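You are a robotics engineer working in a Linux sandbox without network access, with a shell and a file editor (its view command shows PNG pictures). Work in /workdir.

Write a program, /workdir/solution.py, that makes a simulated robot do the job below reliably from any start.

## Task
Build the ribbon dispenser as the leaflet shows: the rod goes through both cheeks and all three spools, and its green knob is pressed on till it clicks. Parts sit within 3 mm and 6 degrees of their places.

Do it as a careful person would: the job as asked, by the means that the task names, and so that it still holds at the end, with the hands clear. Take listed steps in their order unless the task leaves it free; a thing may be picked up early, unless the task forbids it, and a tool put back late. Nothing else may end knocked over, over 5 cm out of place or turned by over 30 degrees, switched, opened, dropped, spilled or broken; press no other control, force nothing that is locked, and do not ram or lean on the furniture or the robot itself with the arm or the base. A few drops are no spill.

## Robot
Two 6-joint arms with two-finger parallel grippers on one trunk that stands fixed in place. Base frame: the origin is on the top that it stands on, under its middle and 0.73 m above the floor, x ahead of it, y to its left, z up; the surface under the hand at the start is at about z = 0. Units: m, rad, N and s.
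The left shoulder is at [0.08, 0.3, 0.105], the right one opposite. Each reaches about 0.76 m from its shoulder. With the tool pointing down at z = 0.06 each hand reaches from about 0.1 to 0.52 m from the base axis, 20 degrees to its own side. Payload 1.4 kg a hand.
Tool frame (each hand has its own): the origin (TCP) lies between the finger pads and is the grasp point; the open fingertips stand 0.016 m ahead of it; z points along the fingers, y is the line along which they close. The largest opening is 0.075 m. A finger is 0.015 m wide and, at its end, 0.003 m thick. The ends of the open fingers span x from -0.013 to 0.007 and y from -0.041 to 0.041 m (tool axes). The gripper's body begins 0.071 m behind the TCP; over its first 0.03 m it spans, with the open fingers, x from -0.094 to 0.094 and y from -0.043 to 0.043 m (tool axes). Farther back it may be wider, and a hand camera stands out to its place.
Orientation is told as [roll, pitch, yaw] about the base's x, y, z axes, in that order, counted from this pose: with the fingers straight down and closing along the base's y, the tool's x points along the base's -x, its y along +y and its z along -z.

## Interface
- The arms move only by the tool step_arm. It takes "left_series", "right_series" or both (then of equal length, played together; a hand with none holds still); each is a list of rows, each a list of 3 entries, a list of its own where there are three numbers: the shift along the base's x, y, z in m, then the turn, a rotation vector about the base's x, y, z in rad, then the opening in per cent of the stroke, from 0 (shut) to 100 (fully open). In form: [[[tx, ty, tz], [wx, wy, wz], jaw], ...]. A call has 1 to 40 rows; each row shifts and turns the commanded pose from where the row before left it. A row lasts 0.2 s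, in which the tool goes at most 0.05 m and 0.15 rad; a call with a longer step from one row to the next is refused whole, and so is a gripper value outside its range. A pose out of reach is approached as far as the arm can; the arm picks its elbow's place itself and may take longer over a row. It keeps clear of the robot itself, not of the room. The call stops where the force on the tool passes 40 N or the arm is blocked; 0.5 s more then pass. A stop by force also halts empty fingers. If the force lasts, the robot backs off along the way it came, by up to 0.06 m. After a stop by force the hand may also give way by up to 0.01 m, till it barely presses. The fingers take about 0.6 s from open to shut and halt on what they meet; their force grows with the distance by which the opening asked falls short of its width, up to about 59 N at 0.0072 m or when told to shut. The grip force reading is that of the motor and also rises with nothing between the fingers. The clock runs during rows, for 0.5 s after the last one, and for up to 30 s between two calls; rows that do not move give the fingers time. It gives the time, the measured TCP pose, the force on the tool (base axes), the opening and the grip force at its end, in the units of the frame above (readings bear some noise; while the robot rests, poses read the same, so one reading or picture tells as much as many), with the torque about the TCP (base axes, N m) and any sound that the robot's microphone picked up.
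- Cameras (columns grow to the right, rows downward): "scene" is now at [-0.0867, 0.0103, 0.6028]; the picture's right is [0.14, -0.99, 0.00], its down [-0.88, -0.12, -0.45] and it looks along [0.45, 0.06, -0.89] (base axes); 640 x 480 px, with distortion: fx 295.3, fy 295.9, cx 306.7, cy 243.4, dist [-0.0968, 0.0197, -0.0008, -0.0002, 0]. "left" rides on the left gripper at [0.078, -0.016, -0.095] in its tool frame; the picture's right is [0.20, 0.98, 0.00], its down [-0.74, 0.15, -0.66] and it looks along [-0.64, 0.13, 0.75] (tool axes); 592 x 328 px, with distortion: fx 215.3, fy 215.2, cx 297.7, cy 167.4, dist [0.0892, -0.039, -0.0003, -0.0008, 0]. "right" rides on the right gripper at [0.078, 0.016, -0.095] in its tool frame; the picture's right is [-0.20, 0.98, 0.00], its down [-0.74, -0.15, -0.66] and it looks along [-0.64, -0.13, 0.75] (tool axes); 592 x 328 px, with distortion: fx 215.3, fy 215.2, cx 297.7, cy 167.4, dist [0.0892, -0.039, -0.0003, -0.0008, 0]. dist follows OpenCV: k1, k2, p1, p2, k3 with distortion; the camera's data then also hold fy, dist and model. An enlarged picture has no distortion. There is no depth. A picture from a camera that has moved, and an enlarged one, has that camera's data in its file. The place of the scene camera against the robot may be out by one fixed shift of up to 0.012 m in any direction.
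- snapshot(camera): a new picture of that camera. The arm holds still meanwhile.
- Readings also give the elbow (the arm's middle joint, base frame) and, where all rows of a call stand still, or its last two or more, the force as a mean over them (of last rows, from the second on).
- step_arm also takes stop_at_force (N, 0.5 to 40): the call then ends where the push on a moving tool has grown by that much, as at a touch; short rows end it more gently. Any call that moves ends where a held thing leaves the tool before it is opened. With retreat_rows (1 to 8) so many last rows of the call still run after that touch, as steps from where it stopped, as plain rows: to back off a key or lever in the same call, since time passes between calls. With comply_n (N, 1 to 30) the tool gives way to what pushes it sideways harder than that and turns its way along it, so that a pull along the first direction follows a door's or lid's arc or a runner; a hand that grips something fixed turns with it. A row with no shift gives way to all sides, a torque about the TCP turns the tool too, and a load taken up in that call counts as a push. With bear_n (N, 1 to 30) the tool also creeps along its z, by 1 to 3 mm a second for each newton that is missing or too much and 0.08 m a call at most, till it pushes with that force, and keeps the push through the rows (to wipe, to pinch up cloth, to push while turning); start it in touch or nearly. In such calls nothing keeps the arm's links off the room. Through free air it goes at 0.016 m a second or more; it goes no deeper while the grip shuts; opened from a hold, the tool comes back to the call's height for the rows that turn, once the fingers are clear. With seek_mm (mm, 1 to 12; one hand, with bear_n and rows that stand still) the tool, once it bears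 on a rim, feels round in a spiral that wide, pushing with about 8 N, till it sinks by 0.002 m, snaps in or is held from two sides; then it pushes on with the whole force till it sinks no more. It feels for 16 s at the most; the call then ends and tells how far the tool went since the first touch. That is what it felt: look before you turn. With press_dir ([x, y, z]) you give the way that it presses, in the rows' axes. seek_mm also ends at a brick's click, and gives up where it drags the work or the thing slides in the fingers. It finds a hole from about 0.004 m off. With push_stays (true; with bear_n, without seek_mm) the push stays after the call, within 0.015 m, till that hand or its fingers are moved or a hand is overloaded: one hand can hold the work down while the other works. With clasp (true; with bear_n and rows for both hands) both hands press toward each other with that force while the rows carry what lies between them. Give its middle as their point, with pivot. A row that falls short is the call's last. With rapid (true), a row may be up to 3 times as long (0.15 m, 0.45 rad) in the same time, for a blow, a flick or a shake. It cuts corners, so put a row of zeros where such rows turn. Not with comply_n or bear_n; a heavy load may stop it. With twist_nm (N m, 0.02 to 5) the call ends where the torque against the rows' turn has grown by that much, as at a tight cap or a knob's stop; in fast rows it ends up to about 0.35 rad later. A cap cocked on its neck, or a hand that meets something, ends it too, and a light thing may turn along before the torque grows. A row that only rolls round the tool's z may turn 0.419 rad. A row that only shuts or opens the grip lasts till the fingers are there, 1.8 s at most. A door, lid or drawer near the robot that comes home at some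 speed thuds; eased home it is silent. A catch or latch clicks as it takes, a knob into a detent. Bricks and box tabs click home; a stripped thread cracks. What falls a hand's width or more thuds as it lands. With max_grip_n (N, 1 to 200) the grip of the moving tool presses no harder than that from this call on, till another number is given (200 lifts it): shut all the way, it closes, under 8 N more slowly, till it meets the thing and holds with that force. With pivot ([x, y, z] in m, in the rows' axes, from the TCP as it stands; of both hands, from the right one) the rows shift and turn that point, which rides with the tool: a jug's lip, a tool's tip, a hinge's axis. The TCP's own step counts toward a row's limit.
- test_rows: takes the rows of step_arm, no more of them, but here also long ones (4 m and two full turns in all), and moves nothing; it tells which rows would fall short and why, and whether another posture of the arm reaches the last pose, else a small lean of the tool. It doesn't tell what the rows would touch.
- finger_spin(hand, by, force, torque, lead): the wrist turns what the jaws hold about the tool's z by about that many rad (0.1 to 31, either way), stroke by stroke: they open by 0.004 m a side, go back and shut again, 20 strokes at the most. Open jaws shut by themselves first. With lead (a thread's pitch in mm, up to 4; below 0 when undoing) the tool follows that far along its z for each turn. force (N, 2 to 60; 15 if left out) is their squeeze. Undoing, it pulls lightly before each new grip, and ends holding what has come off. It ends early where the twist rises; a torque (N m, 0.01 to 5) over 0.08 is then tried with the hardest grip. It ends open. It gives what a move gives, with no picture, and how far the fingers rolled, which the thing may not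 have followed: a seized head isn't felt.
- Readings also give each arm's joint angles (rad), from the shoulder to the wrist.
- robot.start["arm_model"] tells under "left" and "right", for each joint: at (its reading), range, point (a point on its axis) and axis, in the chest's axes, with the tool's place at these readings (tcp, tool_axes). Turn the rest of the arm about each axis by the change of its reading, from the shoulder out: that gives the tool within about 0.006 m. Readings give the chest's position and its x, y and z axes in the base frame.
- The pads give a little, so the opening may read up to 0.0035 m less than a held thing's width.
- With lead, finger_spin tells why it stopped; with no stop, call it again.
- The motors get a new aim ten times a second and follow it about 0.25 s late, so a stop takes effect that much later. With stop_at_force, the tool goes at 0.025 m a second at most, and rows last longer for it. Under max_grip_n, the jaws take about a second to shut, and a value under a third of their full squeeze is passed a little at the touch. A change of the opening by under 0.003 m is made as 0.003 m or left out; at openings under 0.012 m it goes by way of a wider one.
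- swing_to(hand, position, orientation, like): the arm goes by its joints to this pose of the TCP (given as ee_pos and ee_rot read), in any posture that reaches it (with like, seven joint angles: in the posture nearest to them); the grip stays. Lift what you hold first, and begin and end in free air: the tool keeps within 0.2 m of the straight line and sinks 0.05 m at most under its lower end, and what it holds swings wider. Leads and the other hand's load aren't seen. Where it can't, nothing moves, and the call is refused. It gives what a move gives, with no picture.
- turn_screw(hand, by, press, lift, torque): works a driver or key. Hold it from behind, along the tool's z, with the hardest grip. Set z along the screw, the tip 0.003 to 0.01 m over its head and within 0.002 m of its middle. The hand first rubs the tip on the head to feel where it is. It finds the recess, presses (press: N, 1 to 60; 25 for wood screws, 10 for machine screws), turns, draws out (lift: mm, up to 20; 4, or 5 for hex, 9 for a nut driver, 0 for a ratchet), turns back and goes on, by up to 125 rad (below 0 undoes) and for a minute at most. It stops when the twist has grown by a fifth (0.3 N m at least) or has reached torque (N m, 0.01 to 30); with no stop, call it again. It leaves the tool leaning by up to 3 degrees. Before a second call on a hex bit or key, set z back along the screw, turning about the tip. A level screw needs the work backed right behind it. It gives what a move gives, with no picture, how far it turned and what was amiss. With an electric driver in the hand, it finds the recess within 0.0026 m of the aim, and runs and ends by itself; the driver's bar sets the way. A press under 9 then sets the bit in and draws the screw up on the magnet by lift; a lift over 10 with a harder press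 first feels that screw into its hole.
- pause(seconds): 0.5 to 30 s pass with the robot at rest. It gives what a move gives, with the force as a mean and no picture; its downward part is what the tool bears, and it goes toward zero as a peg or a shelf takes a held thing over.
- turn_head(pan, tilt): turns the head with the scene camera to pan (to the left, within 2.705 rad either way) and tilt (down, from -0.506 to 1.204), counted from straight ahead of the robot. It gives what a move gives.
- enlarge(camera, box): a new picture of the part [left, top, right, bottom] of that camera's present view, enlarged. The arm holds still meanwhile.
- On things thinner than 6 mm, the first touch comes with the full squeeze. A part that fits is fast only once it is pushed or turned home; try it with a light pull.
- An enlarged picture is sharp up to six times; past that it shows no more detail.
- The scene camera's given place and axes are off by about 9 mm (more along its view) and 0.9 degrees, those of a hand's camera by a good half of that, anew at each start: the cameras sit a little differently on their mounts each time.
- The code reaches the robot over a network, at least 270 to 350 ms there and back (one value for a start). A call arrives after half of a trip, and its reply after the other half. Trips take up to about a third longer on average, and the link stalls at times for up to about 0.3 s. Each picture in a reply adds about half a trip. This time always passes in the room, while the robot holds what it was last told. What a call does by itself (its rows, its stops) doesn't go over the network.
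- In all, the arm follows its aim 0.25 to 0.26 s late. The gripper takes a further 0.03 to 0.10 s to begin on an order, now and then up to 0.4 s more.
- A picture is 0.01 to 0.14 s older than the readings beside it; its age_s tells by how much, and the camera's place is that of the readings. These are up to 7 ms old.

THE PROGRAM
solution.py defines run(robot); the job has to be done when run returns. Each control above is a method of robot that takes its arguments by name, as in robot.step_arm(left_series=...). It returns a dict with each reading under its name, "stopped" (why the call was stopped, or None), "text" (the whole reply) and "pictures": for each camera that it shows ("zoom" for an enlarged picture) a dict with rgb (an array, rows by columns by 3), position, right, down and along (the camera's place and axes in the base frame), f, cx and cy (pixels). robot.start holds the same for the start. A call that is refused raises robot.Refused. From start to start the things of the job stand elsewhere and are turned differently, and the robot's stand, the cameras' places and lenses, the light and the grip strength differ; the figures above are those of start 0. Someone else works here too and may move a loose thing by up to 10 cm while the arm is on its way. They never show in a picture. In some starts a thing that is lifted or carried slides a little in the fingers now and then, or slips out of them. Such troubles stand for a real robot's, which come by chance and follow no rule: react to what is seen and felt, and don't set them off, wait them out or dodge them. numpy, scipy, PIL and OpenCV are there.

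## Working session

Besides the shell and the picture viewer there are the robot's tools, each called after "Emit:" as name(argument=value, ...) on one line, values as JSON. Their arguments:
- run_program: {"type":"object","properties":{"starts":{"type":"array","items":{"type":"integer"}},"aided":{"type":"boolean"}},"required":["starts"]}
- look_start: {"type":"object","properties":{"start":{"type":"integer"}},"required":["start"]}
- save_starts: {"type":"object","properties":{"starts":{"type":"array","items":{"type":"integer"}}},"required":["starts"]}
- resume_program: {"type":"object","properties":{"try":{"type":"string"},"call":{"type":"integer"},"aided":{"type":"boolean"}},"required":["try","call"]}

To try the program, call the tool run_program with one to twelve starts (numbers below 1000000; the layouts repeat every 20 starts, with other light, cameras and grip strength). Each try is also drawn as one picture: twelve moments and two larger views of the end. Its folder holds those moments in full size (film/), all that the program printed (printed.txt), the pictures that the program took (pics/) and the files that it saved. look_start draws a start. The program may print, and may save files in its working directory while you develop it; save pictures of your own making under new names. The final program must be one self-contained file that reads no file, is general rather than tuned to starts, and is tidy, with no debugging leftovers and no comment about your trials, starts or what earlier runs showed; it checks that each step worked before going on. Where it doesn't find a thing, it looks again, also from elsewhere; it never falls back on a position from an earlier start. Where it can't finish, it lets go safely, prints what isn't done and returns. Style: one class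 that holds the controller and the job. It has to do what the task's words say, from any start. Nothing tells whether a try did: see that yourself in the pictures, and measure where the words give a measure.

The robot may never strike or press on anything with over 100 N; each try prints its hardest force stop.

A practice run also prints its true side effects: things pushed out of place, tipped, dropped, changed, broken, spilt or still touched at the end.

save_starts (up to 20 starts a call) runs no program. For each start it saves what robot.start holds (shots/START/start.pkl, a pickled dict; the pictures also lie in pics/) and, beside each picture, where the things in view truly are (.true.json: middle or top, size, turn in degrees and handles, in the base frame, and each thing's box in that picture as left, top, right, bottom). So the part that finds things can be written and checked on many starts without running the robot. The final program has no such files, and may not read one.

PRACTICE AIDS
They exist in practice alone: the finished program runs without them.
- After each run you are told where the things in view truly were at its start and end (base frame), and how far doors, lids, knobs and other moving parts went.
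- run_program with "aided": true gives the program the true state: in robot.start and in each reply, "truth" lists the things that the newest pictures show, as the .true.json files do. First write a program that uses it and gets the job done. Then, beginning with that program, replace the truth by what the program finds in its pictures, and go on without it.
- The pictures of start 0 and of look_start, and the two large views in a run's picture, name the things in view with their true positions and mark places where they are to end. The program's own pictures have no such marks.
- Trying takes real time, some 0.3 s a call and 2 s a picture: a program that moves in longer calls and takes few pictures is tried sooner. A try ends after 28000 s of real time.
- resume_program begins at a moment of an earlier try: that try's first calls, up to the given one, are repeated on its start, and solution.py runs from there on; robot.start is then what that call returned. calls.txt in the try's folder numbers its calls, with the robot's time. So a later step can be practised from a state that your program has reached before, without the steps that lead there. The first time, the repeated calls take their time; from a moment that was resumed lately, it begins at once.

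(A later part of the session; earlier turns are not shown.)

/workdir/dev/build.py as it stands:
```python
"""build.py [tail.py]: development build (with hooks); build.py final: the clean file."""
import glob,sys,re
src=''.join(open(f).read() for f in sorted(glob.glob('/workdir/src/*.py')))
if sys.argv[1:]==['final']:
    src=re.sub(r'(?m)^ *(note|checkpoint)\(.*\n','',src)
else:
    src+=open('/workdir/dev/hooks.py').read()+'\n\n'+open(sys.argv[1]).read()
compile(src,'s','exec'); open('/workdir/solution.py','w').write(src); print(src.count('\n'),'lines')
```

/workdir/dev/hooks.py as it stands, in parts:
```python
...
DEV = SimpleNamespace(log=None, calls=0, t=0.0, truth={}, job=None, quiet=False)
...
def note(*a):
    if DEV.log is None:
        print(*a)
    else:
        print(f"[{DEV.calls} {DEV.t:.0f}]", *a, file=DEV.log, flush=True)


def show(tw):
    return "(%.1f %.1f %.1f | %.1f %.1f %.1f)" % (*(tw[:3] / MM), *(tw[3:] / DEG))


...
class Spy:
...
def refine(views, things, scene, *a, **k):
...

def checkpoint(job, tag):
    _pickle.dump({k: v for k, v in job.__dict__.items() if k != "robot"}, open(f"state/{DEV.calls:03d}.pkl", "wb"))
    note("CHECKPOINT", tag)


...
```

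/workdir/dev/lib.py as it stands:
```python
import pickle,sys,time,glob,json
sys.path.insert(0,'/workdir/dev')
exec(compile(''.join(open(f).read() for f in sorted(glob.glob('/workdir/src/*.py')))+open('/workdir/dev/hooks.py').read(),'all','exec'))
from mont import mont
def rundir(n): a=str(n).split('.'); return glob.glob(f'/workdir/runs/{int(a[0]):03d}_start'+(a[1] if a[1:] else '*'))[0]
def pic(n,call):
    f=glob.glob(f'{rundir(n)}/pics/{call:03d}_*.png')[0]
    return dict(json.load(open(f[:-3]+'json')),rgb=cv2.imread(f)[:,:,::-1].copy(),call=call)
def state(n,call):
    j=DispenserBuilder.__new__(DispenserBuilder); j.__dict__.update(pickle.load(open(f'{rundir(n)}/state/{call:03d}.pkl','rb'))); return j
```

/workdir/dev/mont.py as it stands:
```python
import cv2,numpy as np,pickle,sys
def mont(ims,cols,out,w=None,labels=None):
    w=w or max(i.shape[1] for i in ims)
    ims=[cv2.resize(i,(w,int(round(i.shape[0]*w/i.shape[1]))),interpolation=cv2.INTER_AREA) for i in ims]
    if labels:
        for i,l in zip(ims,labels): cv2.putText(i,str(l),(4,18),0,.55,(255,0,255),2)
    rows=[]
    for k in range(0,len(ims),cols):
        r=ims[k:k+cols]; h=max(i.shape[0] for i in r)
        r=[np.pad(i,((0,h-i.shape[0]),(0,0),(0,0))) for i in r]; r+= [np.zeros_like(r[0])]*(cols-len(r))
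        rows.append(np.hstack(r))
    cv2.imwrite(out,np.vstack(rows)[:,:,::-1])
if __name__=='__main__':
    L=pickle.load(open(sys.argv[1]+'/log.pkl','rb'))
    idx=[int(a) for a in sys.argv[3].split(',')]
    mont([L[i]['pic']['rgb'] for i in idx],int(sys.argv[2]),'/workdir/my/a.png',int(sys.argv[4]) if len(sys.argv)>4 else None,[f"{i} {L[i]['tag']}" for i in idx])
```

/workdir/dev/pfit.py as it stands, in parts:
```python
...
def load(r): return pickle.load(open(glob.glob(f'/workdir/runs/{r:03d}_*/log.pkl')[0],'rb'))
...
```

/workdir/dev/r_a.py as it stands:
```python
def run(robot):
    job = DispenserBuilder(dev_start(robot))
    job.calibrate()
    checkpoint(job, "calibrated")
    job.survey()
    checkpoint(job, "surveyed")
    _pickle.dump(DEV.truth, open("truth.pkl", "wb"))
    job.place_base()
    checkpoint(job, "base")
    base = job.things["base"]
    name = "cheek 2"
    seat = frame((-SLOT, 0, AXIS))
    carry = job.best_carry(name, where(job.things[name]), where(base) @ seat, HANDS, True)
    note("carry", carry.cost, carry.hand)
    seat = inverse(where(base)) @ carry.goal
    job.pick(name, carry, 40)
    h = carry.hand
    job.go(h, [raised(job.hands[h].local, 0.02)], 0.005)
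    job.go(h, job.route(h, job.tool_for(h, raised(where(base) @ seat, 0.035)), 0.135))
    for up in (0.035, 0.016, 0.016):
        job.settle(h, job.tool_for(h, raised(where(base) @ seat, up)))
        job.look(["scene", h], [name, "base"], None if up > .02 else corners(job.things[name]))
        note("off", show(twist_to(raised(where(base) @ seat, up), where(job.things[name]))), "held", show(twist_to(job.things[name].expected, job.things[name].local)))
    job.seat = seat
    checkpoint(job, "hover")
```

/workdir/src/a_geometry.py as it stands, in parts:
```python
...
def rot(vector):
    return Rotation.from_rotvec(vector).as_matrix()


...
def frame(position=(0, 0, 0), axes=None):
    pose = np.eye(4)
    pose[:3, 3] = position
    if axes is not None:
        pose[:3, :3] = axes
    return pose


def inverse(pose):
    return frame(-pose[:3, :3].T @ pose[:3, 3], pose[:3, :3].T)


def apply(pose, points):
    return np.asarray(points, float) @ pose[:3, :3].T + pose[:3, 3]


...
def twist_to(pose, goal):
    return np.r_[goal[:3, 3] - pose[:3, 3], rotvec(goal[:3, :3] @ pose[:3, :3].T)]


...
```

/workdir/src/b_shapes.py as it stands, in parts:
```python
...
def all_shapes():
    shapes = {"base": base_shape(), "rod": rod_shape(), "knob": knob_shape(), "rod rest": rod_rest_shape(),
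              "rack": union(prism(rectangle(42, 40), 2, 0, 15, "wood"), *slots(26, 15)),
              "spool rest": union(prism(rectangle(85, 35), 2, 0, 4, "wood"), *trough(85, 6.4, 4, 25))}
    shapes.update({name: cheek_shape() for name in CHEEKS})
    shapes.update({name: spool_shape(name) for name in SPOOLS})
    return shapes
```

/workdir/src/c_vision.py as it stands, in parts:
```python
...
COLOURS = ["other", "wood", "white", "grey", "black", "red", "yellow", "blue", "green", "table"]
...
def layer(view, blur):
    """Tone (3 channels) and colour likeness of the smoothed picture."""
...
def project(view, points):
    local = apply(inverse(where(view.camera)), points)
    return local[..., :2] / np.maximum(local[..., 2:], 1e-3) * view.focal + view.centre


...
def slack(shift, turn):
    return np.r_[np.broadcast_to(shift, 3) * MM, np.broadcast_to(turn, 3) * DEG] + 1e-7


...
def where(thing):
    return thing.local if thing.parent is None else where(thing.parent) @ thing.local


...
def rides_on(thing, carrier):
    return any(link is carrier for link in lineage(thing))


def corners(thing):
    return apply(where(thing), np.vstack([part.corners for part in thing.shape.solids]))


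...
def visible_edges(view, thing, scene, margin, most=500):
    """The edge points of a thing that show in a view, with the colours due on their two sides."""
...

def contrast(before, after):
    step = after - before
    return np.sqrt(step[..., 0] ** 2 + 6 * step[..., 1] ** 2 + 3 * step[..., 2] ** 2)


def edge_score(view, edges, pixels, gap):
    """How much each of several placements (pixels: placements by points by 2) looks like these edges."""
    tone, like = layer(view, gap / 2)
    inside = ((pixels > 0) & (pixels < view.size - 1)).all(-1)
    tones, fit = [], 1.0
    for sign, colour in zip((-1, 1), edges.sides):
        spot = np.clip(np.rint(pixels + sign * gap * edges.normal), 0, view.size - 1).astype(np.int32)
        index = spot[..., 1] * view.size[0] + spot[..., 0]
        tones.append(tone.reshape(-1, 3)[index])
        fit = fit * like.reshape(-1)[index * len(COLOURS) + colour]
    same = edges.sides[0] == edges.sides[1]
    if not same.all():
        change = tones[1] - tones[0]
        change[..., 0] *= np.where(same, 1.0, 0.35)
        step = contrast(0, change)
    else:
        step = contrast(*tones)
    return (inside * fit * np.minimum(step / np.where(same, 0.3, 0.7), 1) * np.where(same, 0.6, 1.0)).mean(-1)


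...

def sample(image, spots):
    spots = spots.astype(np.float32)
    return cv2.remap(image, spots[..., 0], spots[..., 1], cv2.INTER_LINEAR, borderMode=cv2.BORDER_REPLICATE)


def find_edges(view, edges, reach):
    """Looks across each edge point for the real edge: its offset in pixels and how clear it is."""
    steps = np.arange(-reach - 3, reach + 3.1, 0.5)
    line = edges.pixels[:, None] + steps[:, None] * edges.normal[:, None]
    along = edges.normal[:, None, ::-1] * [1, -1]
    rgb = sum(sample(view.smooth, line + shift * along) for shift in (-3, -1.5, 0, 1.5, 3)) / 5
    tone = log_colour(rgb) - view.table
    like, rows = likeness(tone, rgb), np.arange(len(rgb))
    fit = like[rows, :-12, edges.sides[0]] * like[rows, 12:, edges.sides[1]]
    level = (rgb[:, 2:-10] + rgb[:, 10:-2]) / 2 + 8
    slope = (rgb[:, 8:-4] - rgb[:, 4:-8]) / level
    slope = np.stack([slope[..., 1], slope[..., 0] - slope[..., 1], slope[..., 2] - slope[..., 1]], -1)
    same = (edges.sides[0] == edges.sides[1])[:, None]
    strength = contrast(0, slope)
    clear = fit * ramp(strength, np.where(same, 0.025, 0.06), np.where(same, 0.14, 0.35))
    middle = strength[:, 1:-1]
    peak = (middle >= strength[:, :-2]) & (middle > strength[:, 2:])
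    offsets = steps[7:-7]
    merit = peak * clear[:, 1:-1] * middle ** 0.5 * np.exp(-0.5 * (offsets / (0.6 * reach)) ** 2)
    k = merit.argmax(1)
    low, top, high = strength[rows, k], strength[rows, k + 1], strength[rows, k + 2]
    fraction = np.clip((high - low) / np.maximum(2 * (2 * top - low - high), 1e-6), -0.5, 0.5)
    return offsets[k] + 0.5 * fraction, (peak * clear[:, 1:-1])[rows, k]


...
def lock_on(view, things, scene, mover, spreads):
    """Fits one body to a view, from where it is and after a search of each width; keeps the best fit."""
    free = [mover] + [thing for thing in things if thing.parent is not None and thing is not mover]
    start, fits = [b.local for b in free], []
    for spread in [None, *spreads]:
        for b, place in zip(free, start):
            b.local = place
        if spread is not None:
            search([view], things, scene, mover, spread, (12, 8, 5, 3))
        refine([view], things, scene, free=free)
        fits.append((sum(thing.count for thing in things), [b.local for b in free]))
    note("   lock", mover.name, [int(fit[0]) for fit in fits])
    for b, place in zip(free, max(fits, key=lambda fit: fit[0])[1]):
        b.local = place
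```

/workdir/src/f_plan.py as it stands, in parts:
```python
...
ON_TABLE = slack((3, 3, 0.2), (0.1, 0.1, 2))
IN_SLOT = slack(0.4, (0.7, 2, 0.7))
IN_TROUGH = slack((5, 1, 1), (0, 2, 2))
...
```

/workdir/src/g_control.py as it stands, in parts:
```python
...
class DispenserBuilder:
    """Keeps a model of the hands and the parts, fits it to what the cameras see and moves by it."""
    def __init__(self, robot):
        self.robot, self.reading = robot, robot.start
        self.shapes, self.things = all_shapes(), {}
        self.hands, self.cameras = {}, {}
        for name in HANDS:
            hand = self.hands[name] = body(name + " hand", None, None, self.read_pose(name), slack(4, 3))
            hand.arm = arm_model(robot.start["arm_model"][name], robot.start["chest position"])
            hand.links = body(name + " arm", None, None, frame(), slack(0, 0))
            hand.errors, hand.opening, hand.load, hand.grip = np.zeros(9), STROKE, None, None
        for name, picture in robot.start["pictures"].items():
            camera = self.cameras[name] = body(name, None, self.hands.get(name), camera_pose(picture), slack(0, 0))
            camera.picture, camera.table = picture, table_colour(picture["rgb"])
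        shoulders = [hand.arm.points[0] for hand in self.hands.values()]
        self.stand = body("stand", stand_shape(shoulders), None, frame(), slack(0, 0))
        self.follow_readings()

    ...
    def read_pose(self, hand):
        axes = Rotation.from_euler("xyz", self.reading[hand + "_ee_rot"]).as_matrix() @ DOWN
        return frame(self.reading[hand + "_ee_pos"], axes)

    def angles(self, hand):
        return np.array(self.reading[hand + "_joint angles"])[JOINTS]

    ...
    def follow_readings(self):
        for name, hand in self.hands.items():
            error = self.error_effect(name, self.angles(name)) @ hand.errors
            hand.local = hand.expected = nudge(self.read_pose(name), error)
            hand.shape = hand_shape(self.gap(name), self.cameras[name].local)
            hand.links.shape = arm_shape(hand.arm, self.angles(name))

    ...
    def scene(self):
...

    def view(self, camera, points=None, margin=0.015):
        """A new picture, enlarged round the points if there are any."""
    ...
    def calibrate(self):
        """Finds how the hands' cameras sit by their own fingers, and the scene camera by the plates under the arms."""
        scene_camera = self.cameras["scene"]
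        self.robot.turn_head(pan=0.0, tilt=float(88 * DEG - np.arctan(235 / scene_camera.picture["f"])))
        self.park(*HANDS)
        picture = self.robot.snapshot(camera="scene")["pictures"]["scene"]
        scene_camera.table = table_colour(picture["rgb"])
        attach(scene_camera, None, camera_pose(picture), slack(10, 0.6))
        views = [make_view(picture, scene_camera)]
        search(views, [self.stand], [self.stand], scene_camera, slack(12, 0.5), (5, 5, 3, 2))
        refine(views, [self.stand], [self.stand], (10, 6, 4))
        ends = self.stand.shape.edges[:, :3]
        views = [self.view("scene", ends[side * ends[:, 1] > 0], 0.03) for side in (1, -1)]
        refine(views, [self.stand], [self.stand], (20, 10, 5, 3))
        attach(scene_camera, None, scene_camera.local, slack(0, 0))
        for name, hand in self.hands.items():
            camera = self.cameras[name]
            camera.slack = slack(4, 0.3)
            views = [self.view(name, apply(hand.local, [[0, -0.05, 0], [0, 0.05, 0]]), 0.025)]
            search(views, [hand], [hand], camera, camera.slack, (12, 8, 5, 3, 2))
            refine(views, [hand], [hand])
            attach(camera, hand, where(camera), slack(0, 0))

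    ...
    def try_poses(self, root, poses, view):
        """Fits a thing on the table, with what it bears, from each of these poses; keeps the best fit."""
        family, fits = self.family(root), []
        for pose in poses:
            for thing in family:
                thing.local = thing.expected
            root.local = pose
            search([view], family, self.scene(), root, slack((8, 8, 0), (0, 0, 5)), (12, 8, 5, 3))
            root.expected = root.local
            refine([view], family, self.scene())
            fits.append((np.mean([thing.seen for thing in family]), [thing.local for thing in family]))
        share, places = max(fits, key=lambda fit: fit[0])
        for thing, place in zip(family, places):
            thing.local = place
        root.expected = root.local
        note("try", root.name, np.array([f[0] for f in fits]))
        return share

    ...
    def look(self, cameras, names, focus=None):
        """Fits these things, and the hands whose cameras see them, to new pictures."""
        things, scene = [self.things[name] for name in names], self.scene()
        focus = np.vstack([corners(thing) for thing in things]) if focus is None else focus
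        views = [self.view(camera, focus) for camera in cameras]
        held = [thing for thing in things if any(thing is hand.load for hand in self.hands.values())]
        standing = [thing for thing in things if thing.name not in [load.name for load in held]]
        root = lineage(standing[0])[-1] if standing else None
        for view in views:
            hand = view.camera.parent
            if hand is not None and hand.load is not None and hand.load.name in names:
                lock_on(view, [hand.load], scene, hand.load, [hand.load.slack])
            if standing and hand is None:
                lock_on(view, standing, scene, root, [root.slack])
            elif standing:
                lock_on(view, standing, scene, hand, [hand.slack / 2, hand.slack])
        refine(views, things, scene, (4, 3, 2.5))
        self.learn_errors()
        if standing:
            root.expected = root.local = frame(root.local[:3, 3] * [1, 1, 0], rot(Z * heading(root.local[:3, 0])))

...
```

View /workdir/my/a.png

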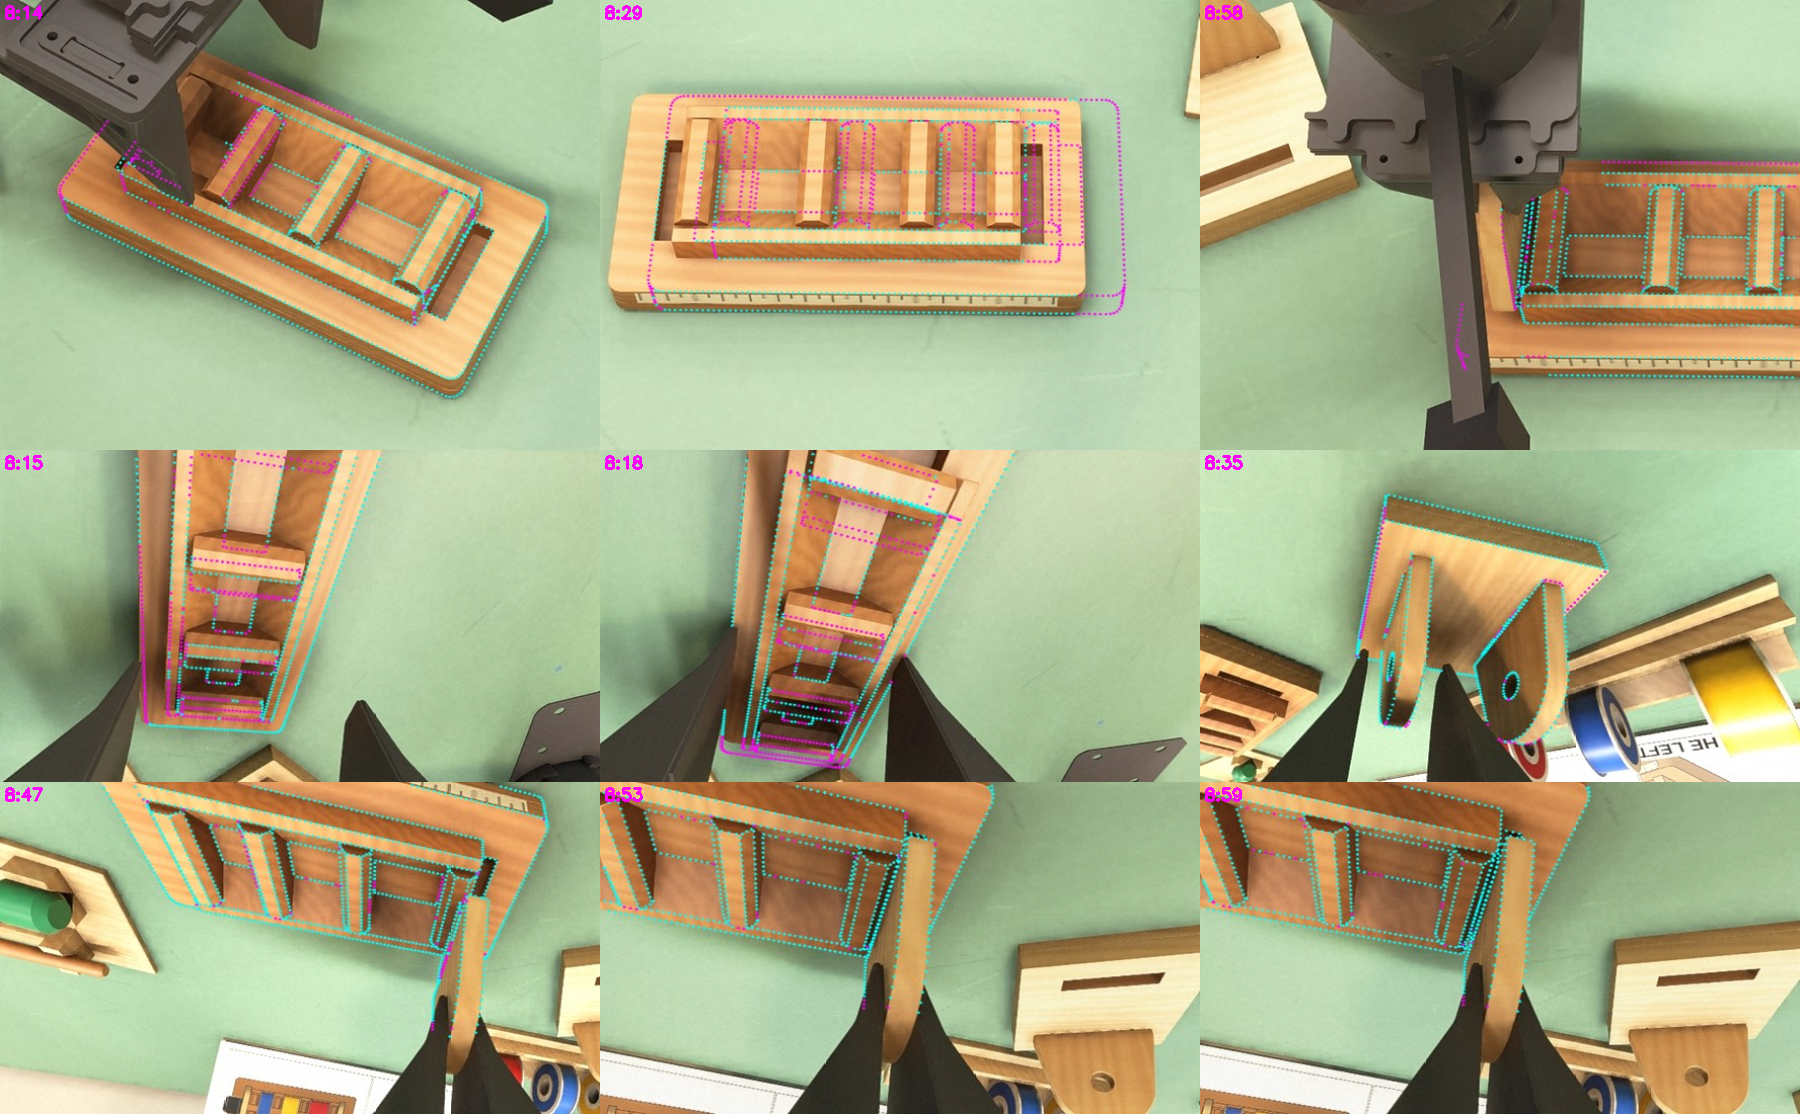

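```bash
cd /workdir && python3 - <<'E'
s=open('/workdir/dev/hooks.py').read()
a=s.index('def checkpoint')
s=s[:a]+'''def dump_state(job, path, extra=None):
    names = {id(v): k for k, v in job.shapes.items() if isinstance(k, str)}
    with open(path, "wb") as f:
        p = _pickle.Pickler(f); p.persistent_id = lambda o: names.get(id(o))
        p.dump(dict({k: v for k, v in job.__dict__.items() if k not in ("robot", "shapes")}, extra=extra))


def load_state(path, robot=None):
    job = DispenserBuilder.__new__(DispenserBuilder)
    if not hasattr(DEV, "shapes"):
        DEV.shapes = all_shapes()
    job.shapes, job.robot = dict(DEV.shapes), robot
    u = _pickle.Unpickler(open(path, "rb")); u.persistent_load = job.shapes.get
    job.__dict__.update(u.load())
    return job


def checkpoint(job, tag):
    if DEV.log is not None:
        dump_state(job, f"state/{DEV.calls:03d}.pkl")
    note("CHECKPOINT", tag)


_look = DispenserBuilder.look


def _logged_look(self, *a, **k):
    if DEV.log is not None:
        dump_state(self, f"state/look{DEV.calls + 1:03d}.pkl", (a, k))
    return _look(self, *a, **k)


DispenserBuilder.look = _logged_look


def dev_start(robot):
    DEV.log = open("log.txt", "w")
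    _os.makedirs("fit", exist_ok=True); _os.makedirs("state", exist_ok=True)
    return Spy(robot)


def resumed(robot, run, call):
    import glob
    return load_state(glob.glob(f"/workdir/runs/{run}*")[0] + f"/state/{call:03d}.pkl", dev_start(robot))
'''
open('/workdir/dev/hooks.py','w').write(s)
s=open('/workdir/dev/lib.py').read()
s=s[:s.index('def state(')]+'''class Replay:
    def __init__(s,n,call): s.n,s.call=n,call
    def enlarge(s,camera,box=None):
        s.call+=1; return dict(pictures={'zoom':pic(s.n,s.call-1),camera:pic(s.n,s.call-1)})
    snapshot=enlarge
def state(n,call,kind='look'): return load_state(f'{rundir(n)}/state/{kind}{call:03d}.pkl',Replay(n,call+(kind=='')))
'''
open('/workdir/dev/lib.py','w').write(s)
E
cat > dev/r_b.py <<'E'
def run(robot):
    job = resumed(robot, "008", 59)
    h = "left"; base = job.things["base"]; base.slack = slack(0, 0); DEV.quiet = True
    out = []; cmd = np.zeros(6)
    def step(rows, tag, look=True):
        nonlocal cmd
        rows = np.array(rows, float)
        r0 = robot.step_arm(left_series=[[r[:3].tolist(), r[3:].tolist(), 0] for r in rows]); cmd = cmd + rows.sum(0)
        job.reading = robot.pause(seconds=.5); job.follow_readings()
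        if look:
            v = job.view(h, corners(base))
            refine([v], [base], job.scene(), (10, 6, 4, 2.5, 2.5), free=[job.hands[h]])
        out.append((tag, cmd.copy(), np.array(r0["left_ee_pos"]), job.read_pose(h), job.hands[h].local.copy(), job.angles(h), base.seen if look else 0))
    step([[0, 0, .007, 0, 0, 0]] * 2, "up")
    for ax in (1, 0, 2):
        for s in [1] * 5 + [-1] * 9 + [1] * 4:
            step([np.eye(6)[ax] * s * .0007], "xyz"[ax], ax != 2)
    _pickle.dump(out, open("out.pkl", "wb"))
E
python3 dev/build.py dev/r_b.py; tail -2 runs/008*/calls.txt
```

```text
1292 lines
58 85.5 s enlarge
59 86.1 s enlarge
```

Emit:
resume_program(try="008_start12", call=59)

```text
start 12: the program ran to its end; ended at 245 s after 147 calls; force stops 0; side effects: rb cheek0 is still touched; picture: runs/009_start12/film.png
truly, at the start (base frame, m): dispenser base middle [0.254, 0.055, 0.018], turned 64.0 degrees; red ribbon spool middle [0.395, 0.176, 0.036], turned 86.0 degrees; yellow ribbon spool middle [0.404, 0.291, 0.036], turned 86.0 degrees; blue ribbon spool middle [0.4, 0.236, 0.036], turned 86.0 degrees; dispenser cheek middle [0.261, 0.217, 0.037], turned 26.0 degrees; dispenser cheek middle [0.308, 0.239, 0.037], turned 26.0 degrees; dispenser rod middle [0.318, -0.201, 0.023], turned -97.0 degrees; end knob middle [0.284, -0.12, 0.022], turned 86.0 degrees; spool rest middle [0.399, 0.232, 0.009], turned -94.0 degrees; letter l type block middle [0.386, 0.414, 0.012], turned -84.0 degrees; slotted rack middle [0.285, 0.228, 0.008], turned -64.0 degrees; lock wedge middle [0.296, 0.424, 0.011], turned -86.0 degrees; rod rest middle [0.294, -0.193, 0.012], turned -101.0 degrees; letter a type block middle [0.373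, 0.486, 0.012], turned -80.0 degrees; letter t type block middle [0.293, 0.495, 0.012], turned -105.0 degrees; dispenser leaflet middle [0.588, 0.099, 0.133], turned -99.0 degrees
truly, at the end (base frame, m): dispenser base middle [0.227, 0.039, 0.018], turned -90.0 degrees; red ribbon spool middle [0.395, 0.176, 0.036], turned 86.0 degrees; yellow ribbon spool middle [0.404, 0.291, 0.036], turned 86.0 degrees; blue ribbon spool middle [0.4, 0.236, 0.036], turned 86.0 degrees; dispenser cheek middle [0.227, 0.104, 0.068], turned 90.0 degrees; dispenser cheek middle [0.308, 0.239, 0.037], turned 26.0 degrees; dispenser rod middle [0.318, -0.201, 0.023], turned -97.0 degrees; end knob middle [0.284, -0.12, 0.022], turned 86.0 degrees; slotted rack middle [0.285, 0.228, 0.008], turned -64.0 degrees; spool rest middle [0.399, 0.232, 0.009], turned -94.0 degrees; rod rest middle [0.294, -0.193, 0.012], turned -101.0 degrees; lock wedge middle [0.296, 0.424, 0.011], turned -86.0 degrees; dispenser leaflet middle [0.588, 0.099, 0.133], turned -99.0 degrees; letter l type block middle [0.386, 0.414, 0.012], turned -84.0 degrees; letter t type block middle [0.293, 0.495, 0.012], turned -105.0 degrees; letter a type block middle [0.373, 0.486, 0.012], turned -80.0 degrees
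```

```bash
cd /workdir/dev && python3 - <<'E'
from lib import *
O=pickle.load(open(rundir(9)+'/out.pkl','rb')); o0=O[0]
for t,c,p0,r,tr,q,seen in O:
    print(t,'cmd',(c-o0[1])[:3]*1e3,'late',(r[:3,3]-p0)*1e3,'read',show(twist_to(o0[3],r)),'true',show(twist_to(o0[4],tr)) if seen else '',np.rint((q-o0[5])*1e3).astype(int))
E
```

```text
up cmd [0. 0. 0.] late [ 0.1  0.1 -0.2] read (0.0 0.0 0.0 | 0.0 0.0 0.0) true (0.0 0.0 0.0 | 0.0 0.0 0.0) [0 0 0 0 0 0]
y cmd [0.  0.7 0. ] late [0. 0. 0.] read (0.2 0.3 0.6 | -0.0 -0.1 0.0) true (0.0 -0.0 0.6 | -0.1 -0.1 -0.0) [ 0 -4  0  0  0  0]
y cmd [0.  1.4 0. ] late [0. 0. 0.] read (0.2 0.3 0.6 | -0.0 -0.1 0.0) true (0.0 -0.1 0.6 | -0.1 -0.1 -0.0) [ 0 -4  0  0  0  0]
y cmd [0.  2.1 0. ] late [0. 0. 0.] read (0.2 0.3 0.6 | -0.0 -0.1 0.0) true (0.0 -0.1 0.6 | -0.1 -0.1 -0.0) [ 0 -4  0  0  0  0]
y cmd [0.  2.8 0. ] late [0.4 0.4 0.4] read (0.3 0.9 3.1 | -0.4 -0.6 0.1) true (0.3 0.6 2.9 | -0.4 -0.6 0.0) [  0 -14   0   1   4   0]
y cmd [0.  3.5 0. ] late [0. 0. 0.] read (0.3 0.9 3.1 | -0.4 -0.6 0.1) true (0.3 0.6 2.9 | -0.4 -0.6 0.0) [  0 -14   0   1   4   0]
y cmd [0.  2.8 0. ] late [0. 0. 0.] read (0.3 0.9 3.1 | -0.4 -0.6 0.1) true (0.3 0.5 2.9 | -0.4 -0.6 0.0) [  0 -14   0   1   4   0]
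y cmd [0.  2.1 0. ] late [0. 0. 0.] read (0.3 0.9 3.1 | -0.4 -0.6 0.1) true (0.3 0.6 2.9 | -0.4 -0.6 0.0) [  0 -14   0   1   4   0]
y cmd [0.  1.4 0. ] late [0. 0. 0.] read (0.1 0.7 3.1 | -0.4 -0.6 0.1) true (0.3 0.5 2.9 | -0.4 -0.6 0.0) [  1 -14   0   1   4   0]
y cmd [0.  0.7 0. ] late [-0.1  0.   0. ] read (0.0 0.5 3.0 | -0.4 -0.6 0.1) true (-0.1 0.2 2.9 | -0.4 -0.6 0.0) [  1 -14   0   1   5   2]
y cmd [ 0. -0.  0.] late [-0.3 -0.1 -0.2] read (-0.3 0.2 2.8 | -0.4 -0.6 0.1) true (-0.1 0.0 2.7 | -0.3 -0.6 0.1) [  3 -12   0   1   5   4]
y cmd [ 0.  -0.7  0. ] late [0. 0. 0.] read (-0.3 0.2 2.8 | -0.4 -0.6 0.1) true (-0.1 0.0 2.7 | -0.3 -0.6 0.0) [  3 -12   0   1   5   4]
y cmd [ 0.  -1.4  0. ] late [ 0.1  0.1 -0.1] read (-0.8 -0.5 1.9 | -0.2 -0.4 -0.1) true (-0.6 -0.4 1.9 | -0.2 -0.5 -0.0) [ 7 -9  0  1  5  5]
y cmd [ 0.  -2.1  0. ] late [0. 0. 0.] read (-0.8 -0.5 1.9 | -0.2 -0.4 -0.1) true (-0.6 -0.4 1.9 | -0.2 -0.5 -0.0) [ 7 -9  0  1  5  5]
y cmd [ 0.  -2.8  0. ] late [0. 0. 0.] read (-1.0 -1.9 1.7 | -0.2 -0.5 -0.1) true (-0.7 -1.7 1.9 | -0.2 -0.5 -0.0) [10 -4 -3  0  7  9]
y cmd [ 0.  -2.1  0. ] late [0. 0. 0.] read (-0.6 -1.5 1.7 | -0.2 -0.5 0.1) true (-0.7 -1.7 1.9 | -0.2 -0.5 -0.0) [ 8 -4 -2  0  7  9]
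y cmd [ 0.  -1.4  0. ] late [0. 0. 0.] read (-0.6 -1.5 1.7 | -0.2 -0.5 0.1) true (-0.7 -1.7 1.9 | -0.2 -0.5 -0.1) [ 8 -4 -2  0  7  9]
y cmd [ 0.  -0.7  0. ] late [0. 0. 0.] read (-0.5 -1.3 1.8 | -0.2 -0.5 0.2) true (-0.7 -1.7 1.9 | -0.2 -0.5 -0.0) [ 8 -5 -2  1  7  9]
y cmd [ 0. -0.  0.] late [0. 0. 0.] read (-0.5 -1.3 1.8 | -0.2 -0.5 0.2) true (-0.7 -1.7 1.9 | -0.2 -0.5 -0.1) [ 8 -5 -2  1  7  9]
x cmd [ 0.7 -0.   0. ] late [0. 0. 0.] read (0.0 -0.9 1.7 | -0.2 -0.5 0.2) true (-0.7 -1.7 1.9 | -0.2 -0.5 -0.1) [ 5 -5 -2  0  7  7]
x cmd [ 1.4 -0.   0. ] late [-0.1 -0.1  0. ] read (0.5 -0.6 1.8 | -0.2 -0.5 0.2) true (-0.3 -1.3 1.9 | -0.2 -0.5 -0.1) [ 3 -5 -2  0  7  5]
x cmd [ 2.1 -0.   0. ] late [0. 0. 0.] read (0.5 -0.6 1.8 | -0.2 -0.5 0.2) true (-0.3 -1.3 1.9 | -0.2 -0.5 -0.1) [ 3 -5 -2  0  7  5]
x cmd [ 2.8 -0.   0. ] late [-0.1 -0.4 -0.1] read (1.8 0.3 1.9 | -0.1 -0.6 0.2) true (1.2 -0.3 2.0 | -0.1 -0.6 -0.0) [-2 -5 -2  0  7 -2]
x cmd [ 3.5 -0.   0. ] late [0. 0. 0.] read (2.3 0.6 1.9 | -0.1 -0.6 0.2) true (1.5 -0.2 2.0 | -0.1 -0.6 -0.1) [-4 -5 -2 -2  7 -3]
x cmd [ 2.8 -0.   0. ] late [0. 0. 0.] read (2.0 0.3 1.9 | -0.1 -0.6 0.1) true (1.5 -0.2 2.0 | -0.1 -0.6 -0.1) [-4 -5 -2 -2  7 -3]
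x cmd [ 2.1 -0.   0. ] late [0. 0. 0.] read (1.8 0.3 1.8 | -0.1 -0.6 0.1) true (1.5 -0.2 2.0 | -0.1 -0.6 -0.1) [-2 -5 -2 -2  7 -3]
x cmd [ 1.4 -0.   0. ] late [0.1 0.  0. ] read (1.2 -0.4 2.0 | -0.1 -0.6 0.1) true (1.5 -0.3 2.0 | -0.1 -0.6 0.0) [ 0 -5 -3 -2  7  0]
x cmd [ 0.7 -0.   0. ] late [0.1 0.  0. ] read (1.1 -0.4 2.0 | -0.1 -0.6 0.1) true (1.5 -0.3 2.0 | -0.1 -0.6 0.0) [ 1 -5 -3 -2  7  0]
x cmd [-0. -0.  0.] late [0.1 0.  0. ] read (0.4 -1.0 2.0 | -0.2 -0.6 0.1) true (0.8 -1.0 2.1 | -0.2 -0.6 0.0) [ 5 -5 -3  0  7  4]
x cmd [-0.7 -0.   0. ] late [0. 0. 0.] read (0.4 -1.0 2.0 | -0.2 -0.6 0.1) true (0.8 -1.0 2.1 | -0.2 -0.6 0.0) [ 5 -5 -3  0  7  4]
x cmd [-1.4 -0.   0. ] late [0. 0. 0.] read (-0.2 -1.4 2.2 | -0.3 -0.6 0.0) true (0.4 -1.4 2.2 | -0.3 -0.6 -0.0) [ 7 -5 -3  0  7  5]
x cmd [-2.1 -0.   0. ] late [0. 0. 0.] read (-0.2 -1.4 2.2 | -0.3 -0.6 0.0) true (0.3 -1.4 2.2 | -0.3 -0.6 -0.0) [ 7 -5 -3  0  7  5]
x cmd [-2.8 -0.   0. ] late [ 0.   0.  -0.1] read (-1.3 -1.8 3.4 | -0.5 -0.6 0.1) true (-0.7 -1.6 3.3 | -0.4 -0.7 0.0) [ 12 -11  -3   1   7  10]
x cmd [-2.1 -0.   0. ] late [0. 0. 0.] read (-1.1 -1.6 3.4 | -0.5 -0.6 0.1) true (-0.7 -1.6 3.2 | -0.4 -0.7 0.0) [ 10 -11  -3   1   7  10]
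x cmd [-1.4 -0.   0. ] late [0. 0. 0.] read (-1.1 -1.6 3.4 | -0.5 -0.6 0.1) true (-0.7 -1.6 3.2 | -0.4 -0.7 0.0) [ 10 -11  -3   1   7  10]
x cmd [-0.7 -0.   0. ] late [ 0.3  0.4 -0.2] read (-0.7 -1.2 3.1 | -0.5 -0.6 0.1) true (-0.7 -1.6 3.2 | -0.4 -0.8 -0.0) [  8 -11  -2   1   7   9]
x cmd [-0. -0.  0.] late [-0.1  0.   0. ] read (-0.2 -0.9 3.1 | -0.5 -0.6 0.1) true (-0.7 -1.6 3.2 | -0.4 -0.7 -0.1) [  7 -11  -2   1   7   9]
z cmd [-0.  -0.   0.7] late [ 0.   0.  -0.1] read (-0.3 -0.8 3.1 | -0.4 -0.6 0.2) true  [  7 -11  -2   1   7   9]
z cmd [-0.  -0.   1.4] late [0. 0. 0.] read (-0.3 -0.8 3.1 | -0.4 -0.6 0.2) true  [  7 -11  -2   1   7   9]
z cmd [-0.  -0.   2.1] late [0. 0. 0.] read (-0.3 -0.7 3.6 | -0.4 -0.6 0.2) true  [  7 -11  -5   5   7   9]
z cmd [-0.  -0.   2.8] late [0. 0. 0.] read (-0.4 -1.5 4.6 | -0.5 -0.7 0.1) true  [ 7 -9 -9  7  7  9]
z cmd [-0.  -0.   3.5] late [0. 0. 0.] read (-0.2 -1.2 5.5 | -0.5 -0.6 0.2) true  [  7  -9 -12  10   7   7]
z cmd [-0.  -0.   2.8] late [0. 0. 0.] read (-0.2 -1.2 5.5 | -0.5 -0.6 0.2) true  [  7 -11 -12  10   7   7]
z cmd [-0.  -0.   2.1] late [0. 0. 0.] read (-0.1 -1.1 5.5 | -0.5 -0.6 0.2) true  [  7 -11 -12  10   7   7]
z cmd [-0.  -0.   1.4] late [0. 0. 0.] read (0.0 -1.3 5.5 | -0.5 -0.7 0.2) true  [  7 -11 -12   8   7   9]
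z cmd [-0.  -0.   0.7] late [0. 0. 0.] read (0.0 -1.3 5.5 | -0.5 -0.7 0.2) true  [  7 -11 -12   8   7   9]
z cmd [-0. -0.  0.] late [ 0.   0.  -0.1] read (-0.2 -1.4 4.3 | -0.5 -0.7 0.2) true  [  7 -11  -7   5   7   9]
z cmd [-0.  -0.  -0.7] late [0. 0. 0.] read (0.0 -1.6 3.8 | -0.6 -0.7 0.1) true  [  7 -11  -5   1   7   9]
z cmd [-0.  -0.  -1.4] late [0. 0. 0.] read (0.0 -1.6 3.8 | -0.6 -0.7 0.1) true  [  7 -11  -5   1   7   9]
z cmd [-0.  -0.  -2.1] late [-0.2 -0.1  0. ] read (-0.2 -1.4 2.2 | -0.6 -0.7 0.1) true  [ 7 -9  2 -4  7  9]
z cmd [-0.  -0.  -2.8] late [0. 0. 0.] read (0.1 -1.8 1.9 | -0.7 -0.8 0.1) true  [ 7 -9  2 -7  7  9]
z cmd [-0.  -0.  -2.1] late [ 0.1  0.  -0.1] read (0.1 -2.0 2.2 | -0.7 -0.8 0.1) true  [ 7 -9  2 -7  7  9]
z cmd [-0.  -0.  -1.4] late [0. 0. 0.] read (0.1 -2.0 2.2 | -0.7 -0.8 0.1) true  [ 7 -9  2 -7  7  9]
z cmd [-0.  -0.  -0.7] late [0. 0. 0.] read (0.0 -1.9 2.2 | -0.6 -0.7 0.1) true  [ 8 -9  2 -7  7  9]
z cmd [-0. -0.  0.] late [0. 0. 0.] read (0.0 -1.9 2.2 | -0.6 -0.7 0.1) true  [ 8 -9  2 -7  7  9]
```

```bash
cd /workdir && python3 - <<'E'
s=open('/workdir/src/c_vision.py').read()
a=s.index('def edge_score('); b=s.index('def sample(')
s=s[:a]+'''def edge_score(view, pixels, normal, sides, gap):
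    """How much each of several placements (pixels: placements by points by 2) looks like these edges."""
    tone, like = layer(view, gap / 2)
    inside = ((pixels > 0) & (pixels < view.size - 1)).all(-1)
    tones, fit = [], 1.0
    for sign, colour in zip((-1, 1), sides):
        spot = np.clip(np.rint(pixels + sign * gap * normal), 0, view.size - 1).astype(np.int32)
        index = spot[..., 1] * view.size[0] + spot[..., 0]
        tones.append(np.take(tone.reshape(-1, 3), index, 0))
        fit = fit * np.take(like, index * len(COLOURS) + colour)
    same = sides[0] == sides[1]
    change = tones[1] - tones[0]
    change[..., 0] *= np.where(same, 1.0, 0.35)
    score = fit * np.minimum(contrast(change) / np.where(same, 0.3, 0.7), 1) * np.where(same, 0.6, 1.0)
    weight = ((normal @ normal.T) ** 16).sum(1) ** -0.6
    return np.where(inside, score, 0.25) @ weight / weight.sum()


def search(view, things, scene, mover, spread, gaps=(12, 7, 3), seed=0):
    """Moves one body, with all that rides on it, to where the things' edges fit the view best."""
    random, start, pose = np.random.default_rng(seed), mover.local, where(mover)
    riding, size = rides_on(view.camera, mover), 40 + 20 * int((spread > 1e-4).sum())
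    twists = random.normal(size=(size, 6)) * spread * np.linspace(0, 1.5, size)[:, None] ** 0.5
    for gap in gaps:
        edges = [visible_edges(view, thing, scene, gap, 60 + 180 // len(things)) for thing in things]
        points, normal = (np.vstack([getattr(part, key) for part in edges]) for key in ("points", "normal"))
        sides = np.hstack([part.sides for part in edges])
        if len(points) < 8:
            return
        points = apply(inverse(pose if riding else where(mover)), points)
        score, trial = np.full(size, -np.inf), twists
        for _ in range(12):
            shifts, turns = trial[:, None, :3], rot(trial[:, 3:])
            moved = (points - shifts) @ turns if riding else points @ turns.transpose(0, 2, 1) + shifts
            new = edge_score(view, project(view, apply(pose, moved)), normal, sides, gap)
            new -= 0.002 * np.square(trial / spread).sum(1)
            twists, score = np.where((new > score)[:, None], trial, twists), np.maximum(new, score)
            leaders = twists[np.argsort(-score)[random.integers(size // 6, size=size)]]
            trial = twists + random.uniform(0.2, 0.9, (size, 1)) * (leaders - twists) + \\
                random.uniform(0.05, 0.7, (size, 1)) * (random.permutation(twists) - random.permutation(twists))
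        best = twists[score.argmax()]
        mover.local = start @ frame(best[:3], rot(best[3:]))


'''+s[b:]
s=s.replace('''def contrast(before, after):
    step = after - before
''','''def contrast(step):
''').replace('contrast(0, slope)','contrast(slope)')
s=s.replace('''    for spread in [None, *spreads]:
''','''    for seed, spread in enumerate([None, *spreads]):
''').replace('search([view], things, scene, mover, spread, (12, 8, 5, 3))','search(view, things, scene, mover, spread, seed=seed)')
open('/workdir/src/c_vision.py','w').write(s)
s=open('/workdir/src/g_control.py').read()
s=s.replace('search(views, [self.stand], [self.stand], scene_camera, slack(12, 0.5), (5, 5, 3, 2))','search(views[0], [self.stand], [self.stand], scene_camera, slack(12, 0.5), (5, 3, 2))')
s=s.replace('search(views, [hand], [hand], camera, camera.slack, (12, 8, 5, 3, 2))','search(views[0], [hand], [hand], camera, camera.slack)')
s=s.replace('search([view], family, self.scene(), root, slack((8, 8, 0), (0, 0, 5)), (12, 8, 5, 3))','search(view, family, self.scene(), root, SHIFTED)')
s=s.replace('lock_on(view, standing, scene, root, [root.slack])','lock_on(view, standing, scene, root, [SHIFTED])').replace('slack(4, 3))','slack(8, 3))')
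s=s.replace('[hand.slack / 2, hand.slack]','[hand.slack / 2.5, hand.slack]')
open('/workdir/src/g_control.py','w').write(s)
s=open('/workdir/src/f_plan.py').read()
s=s.replace('IN_SLOT =','SHIFTED = slack((10, 10, 0), (0, 0, 5))\nIN_SLOT =',1)
open('/workdir/src/f_plan.py','w').write(s)
E
python3 dev/build.py dev/r_a.py
```

```text
1292 lines
```

Emit:
run_program(starts=[13,32,8], aided=true)

```text
start 13: the program crashed; ended at 35 s after 22 calls; force stops 0; side effects: none; picture: runs/010_start13/film.png
truly, at the start (base frame, m): dispenser base middle [0.158, 0.051, 0.018], turned 136.0 degrees; red ribbon spool middle [0.421, -0.032, 0.036], turned 78.0 degrees; yellow ribbon spool middle [0.444, 0.082, 0.036], turned 78.0 degrees; blue ribbon spool middle [0.433, 0.027, 0.036], turned 78.0 degrees; dispenser cheek middle [0.28, 0.103, 0.037], turned 5.0 degrees; dispenser cheek middle [0.331, 0.108, 0.037], turned 5.0 degrees; dispenser rod middle [0.394, -0.374, 0.023], turned -103.0 degrees; end knob middle [0.368, -0.29, 0.022], turned 80.0 degrees; letter l type block middle [0.364, 0.257, 0.012], turned -75.0 degrees; letter a type block middle [0.34, 0.326, 0.012], turned -71.0 degrees; rod rest middle [0.371, -0.364, 0.012], turned -106.0 degrees; lock wedge middle [0.275, 0.252, 0.011], turned -77.0 degrees; letter u type block middle [0.385, 0.428, 0.012], turned -157.0 degrees; letter t type block middle [0.261, 0.321, 0.012], turned -96.0 degrees; slotted rack middle [0.305, 0.106, 0.008], turned -85.0 degrees; letter h type block middle [0.384, 0.518, 0.012], turned -93.0 degrees
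truly, at the end (base frame, m): dispenser base middle [0.165, 0.018, 0.018], turned 137.0 degrees; red ribbon spool middle [0.421, -0.032, 0.036], turned 78.0 degrees; yellow ribbon spool middle [0.444, 0.082, 0.036], turned 78.0 degrees; blue ribbon spool middle [0.433, 0.027, 0.036], turned 78.0 degrees; dispenser cheek middle [0.28, 0.103, 0.037], turned 5.0 degrees; dispenser cheek middle [0.331, 0.108, 0.037], turned 5.0 degrees; letter t type block middle [0.261, 0.321, 0.012], turned -96.0 degrees; slotted rack middle [0.305, 0.106, 0.008], turned -85.0 degrees; letter a type block middle [0.34, 0.326, 0.012], turned -71.0 degrees; letter u type block middle [0.385, 0.428, 0.012], turned -157.0 degrees; lock wedge middle [0.275, 0.252, 0.011], turned -77.0 degrees; letter h type block middle [0.384, 0.518, 0.012], turned -93.0 degrees; letter l type block middle [0.364, 0.257, 0.012], turned -75.0 degrees; spool rest middle [0.432, 0.023, 0.009], turned -102.0 degrees; rod rest middle [0.371, -0.364, 0.012], turned -106.0 degrees; type leaflet middle [0.597, 0.551, 0.133], turned -87.0 degrees
Traceback (most recent call last):
  File "solution.py", line 1275, in run
    job.place_base()
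    ~~~~~~~~~~~~~~^^
  File "solution.py", line 1120, in place_base
    self.go(carry.hand, [self.tool_for(carry.hand, pose) for pose in path], 0.018)
    ~~~~~~~^^^^^^^^^^^^^^^^^^^^^^^^^^^^^^^^^^^^^^^^^^^^^^^^^^^^^^^^^^^^^^^^^^^^^^^
  File "solution.py", line 1020, in go
    raise RuntimeError(f"the {load.name} has left the hand")
RuntimeError: the base has left the hand

start 32: the program ran to its end; ended at 87 s after 59 calls; force stops 0; side effects: rb cheek0 is still touched; picture: runs/010_start32/film.png
truly, at the start (base frame, m): dispenser base middle [0.254, 0.055, 0.018], turned 64.0 degrees; red ribbon spool middle [0.395, 0.176, 0.036], turned 86.0 degrees; yellow ribbon spool middle [0.404, 0.291, 0.036], turned 86.0 degrees; blue ribbon spool middle [0.4, 0.236, 0.036], turned 86.0 degrees; dispenser cheek middle [0.261, 0.217, 0.037], turned 26.0 degrees; dispenser cheek middle [0.308, 0.239, 0.037], turned 26.0 degrees; dispenser rod middle [0.318, -0.201, 0.023], turned -97.0 degrees; end knob middle [0.284, -0.12, 0.022], turned 86.0 degrees; spool rest middle [0.399, 0.232, 0.009], turned -94.0 degrees; letter l type block middle [0.386, 0.414, 0.012], turned -84.0 degrees; slotted rack middle [0.285, 0.228, 0.008], turned -64.0 degrees; lock wedge middle [0.296, 0.424, 0.011], turned -86.0 degrees; rod rest middle [0.294, -0.193, 0.012], turned -101.0 degrees; letter a type block middle [0.373, 0.486, 0.012], turned -80.0 degrees; letter t type block middle [0.293, 0.495, 0.012], turned -105.0 degrees; dispenser leaflet middle [0.588, 0.099, 0.133], turned -99.0 degrees
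truly, at the end (base frame, m): dispenser base middle [0.221, 0.03, 0.018], turned -90.0 degrees; red ribbon spool middle [0.395, 0.176, 0.036], turned 86.0 degrees; yellow ribbon spool middle [0.404, 0.291, 0.036], turned 86.0 degrees; blue ribbon spool middle [0.4, 0.236, 0.036], turned 86.0 degrees; dispenser cheek middle [0.223, 0.101, 0.052], turned 89.0 degrees; dispenser cheek middle [0.309, 0.24, 0.037], turned 26.0 degrees; dispenser rod middle [0.318, -0.201, 0.023], turned -97.0 degrees; end knob middle [0.284, -0.12, 0.022], turned 86.0 degrees; slotted rack middle [0.285, 0.228, 0.008], turned -64.0 degrees; spool rest middle [0.399, 0.232, 0.009], turned -94.0 degrees; rod rest middle [0.294, -0.193, 0.012], turned -101.0 degrees; lock wedge middle [0.296, 0.424, 0.011], turned -86.0 degrees; letter l type block middle [0.386, 0.414, 0.012], turned -84.0 degrees; dispenser leaflet middle [0.588, 0.099, 0.133], turned -99.0 degrees; letter t type block middle [0.293, 0.495, 0.012], turned -105.0 degrees; letter a type block middle [0.373, 0.486, 0.012], turned -80.0 degrees

start 8: the program ran to its end; ended at 123 s after 73 calls; force stops 0; side effects: rb cheek0 is still touched; picture: runs/010_start8/film.png
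truly, at the start (base frame, m): dispenser base middle [0.192, -0.125, 0.018], turned -30.0 degrees; red ribbon spool middle [0.342, 0.111, 0.036], turned 98.0 degrees; yellow ribbon spool middle [0.325, 0.226, 0.036], turned 98.0 degrees; blue ribbon spool middle [0.333, 0.17, 0.036], turned 98.0 degrees; dispenser cheek middle [0.121, 0.074, 0.037], turned 23.0 degrees; dispenser cheek middle [0.169, 0.094, 0.037], turned 23.0 degrees; dispenser rod middle [0.4, -0.203, 0.023], turned -74.0 degrees; end knob middle [0.337, -0.143, 0.022], turned 109.0 degrees; letter l type block middle [0.289, 0.281, 0.012], turned -73.0 degrees; rod rest middle [0.375, -0.206, 0.012], turned -78.0 degrees; letter a type block middle [0.262, 0.349, 0.012], turned -69.0 degrees; spool rest middle [0.334, 0.166, 0.009], turned -82.0 degrees; letter u type block middle [0.302, 0.453, 0.012], turned -155.0 degrees; lock wedge middle [0.199, 0.272, 0.011], turned -75.0 degrees; letter t type block middle [0.182, 0.341, 0.012], turned -94.0 degrees; letter h type block middle [0.299, 0.543, 0.012], turned -91.0 degrees
truly, at the end (base frame, m): dispenser base middle [0.251, 0.02, 0.018], turned 90.0 degrees; red ribbon spool middle [0.342, 0.111, 0.036], turned 98.0 degrees; yellow ribbon spool middle [0.325, 0.226, 0.036], turned 98.0 degrees; blue ribbon spool middle [0.333, 0.17, 0.036], turned 98.0 degrees; dispenser cheek middle [0.253, 0.098, 0.056], turned 89.0 degrees; dispenser cheek middle [0.169, 0.094, 0.037], turned 23.0 degrees; dispenser rod middle [0.4, -0.203, 0.023], turned -74.0 degrees; end knob middle [0.337, -0.143, 0.022], turned 109.0 degrees; slotted rack middle [0.145, 0.084, 0.008], turned -67.0 degrees; spool rest middle [0.334, 0.166, 0.009], turned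 -82.0 degrees; lock wedge middle [0.199, 0.272, 0.011], turned -75.0 degrees; letter l type block middle [0.289, 0.281, 0.012], turned -73.0 degrees; letter a type block middle [0.262, 0.349, 0.012], turned -69.0 degrees; letter t type block middle [0.182, 0.341, 0.012], turned -94.0 degrees; rod rest middle [0.375, -0.206, 0.012], turned -78.0 degrees; dispenser leaflet middle [0.544, -0.009, 0.133], turned -85.0 degrees
```

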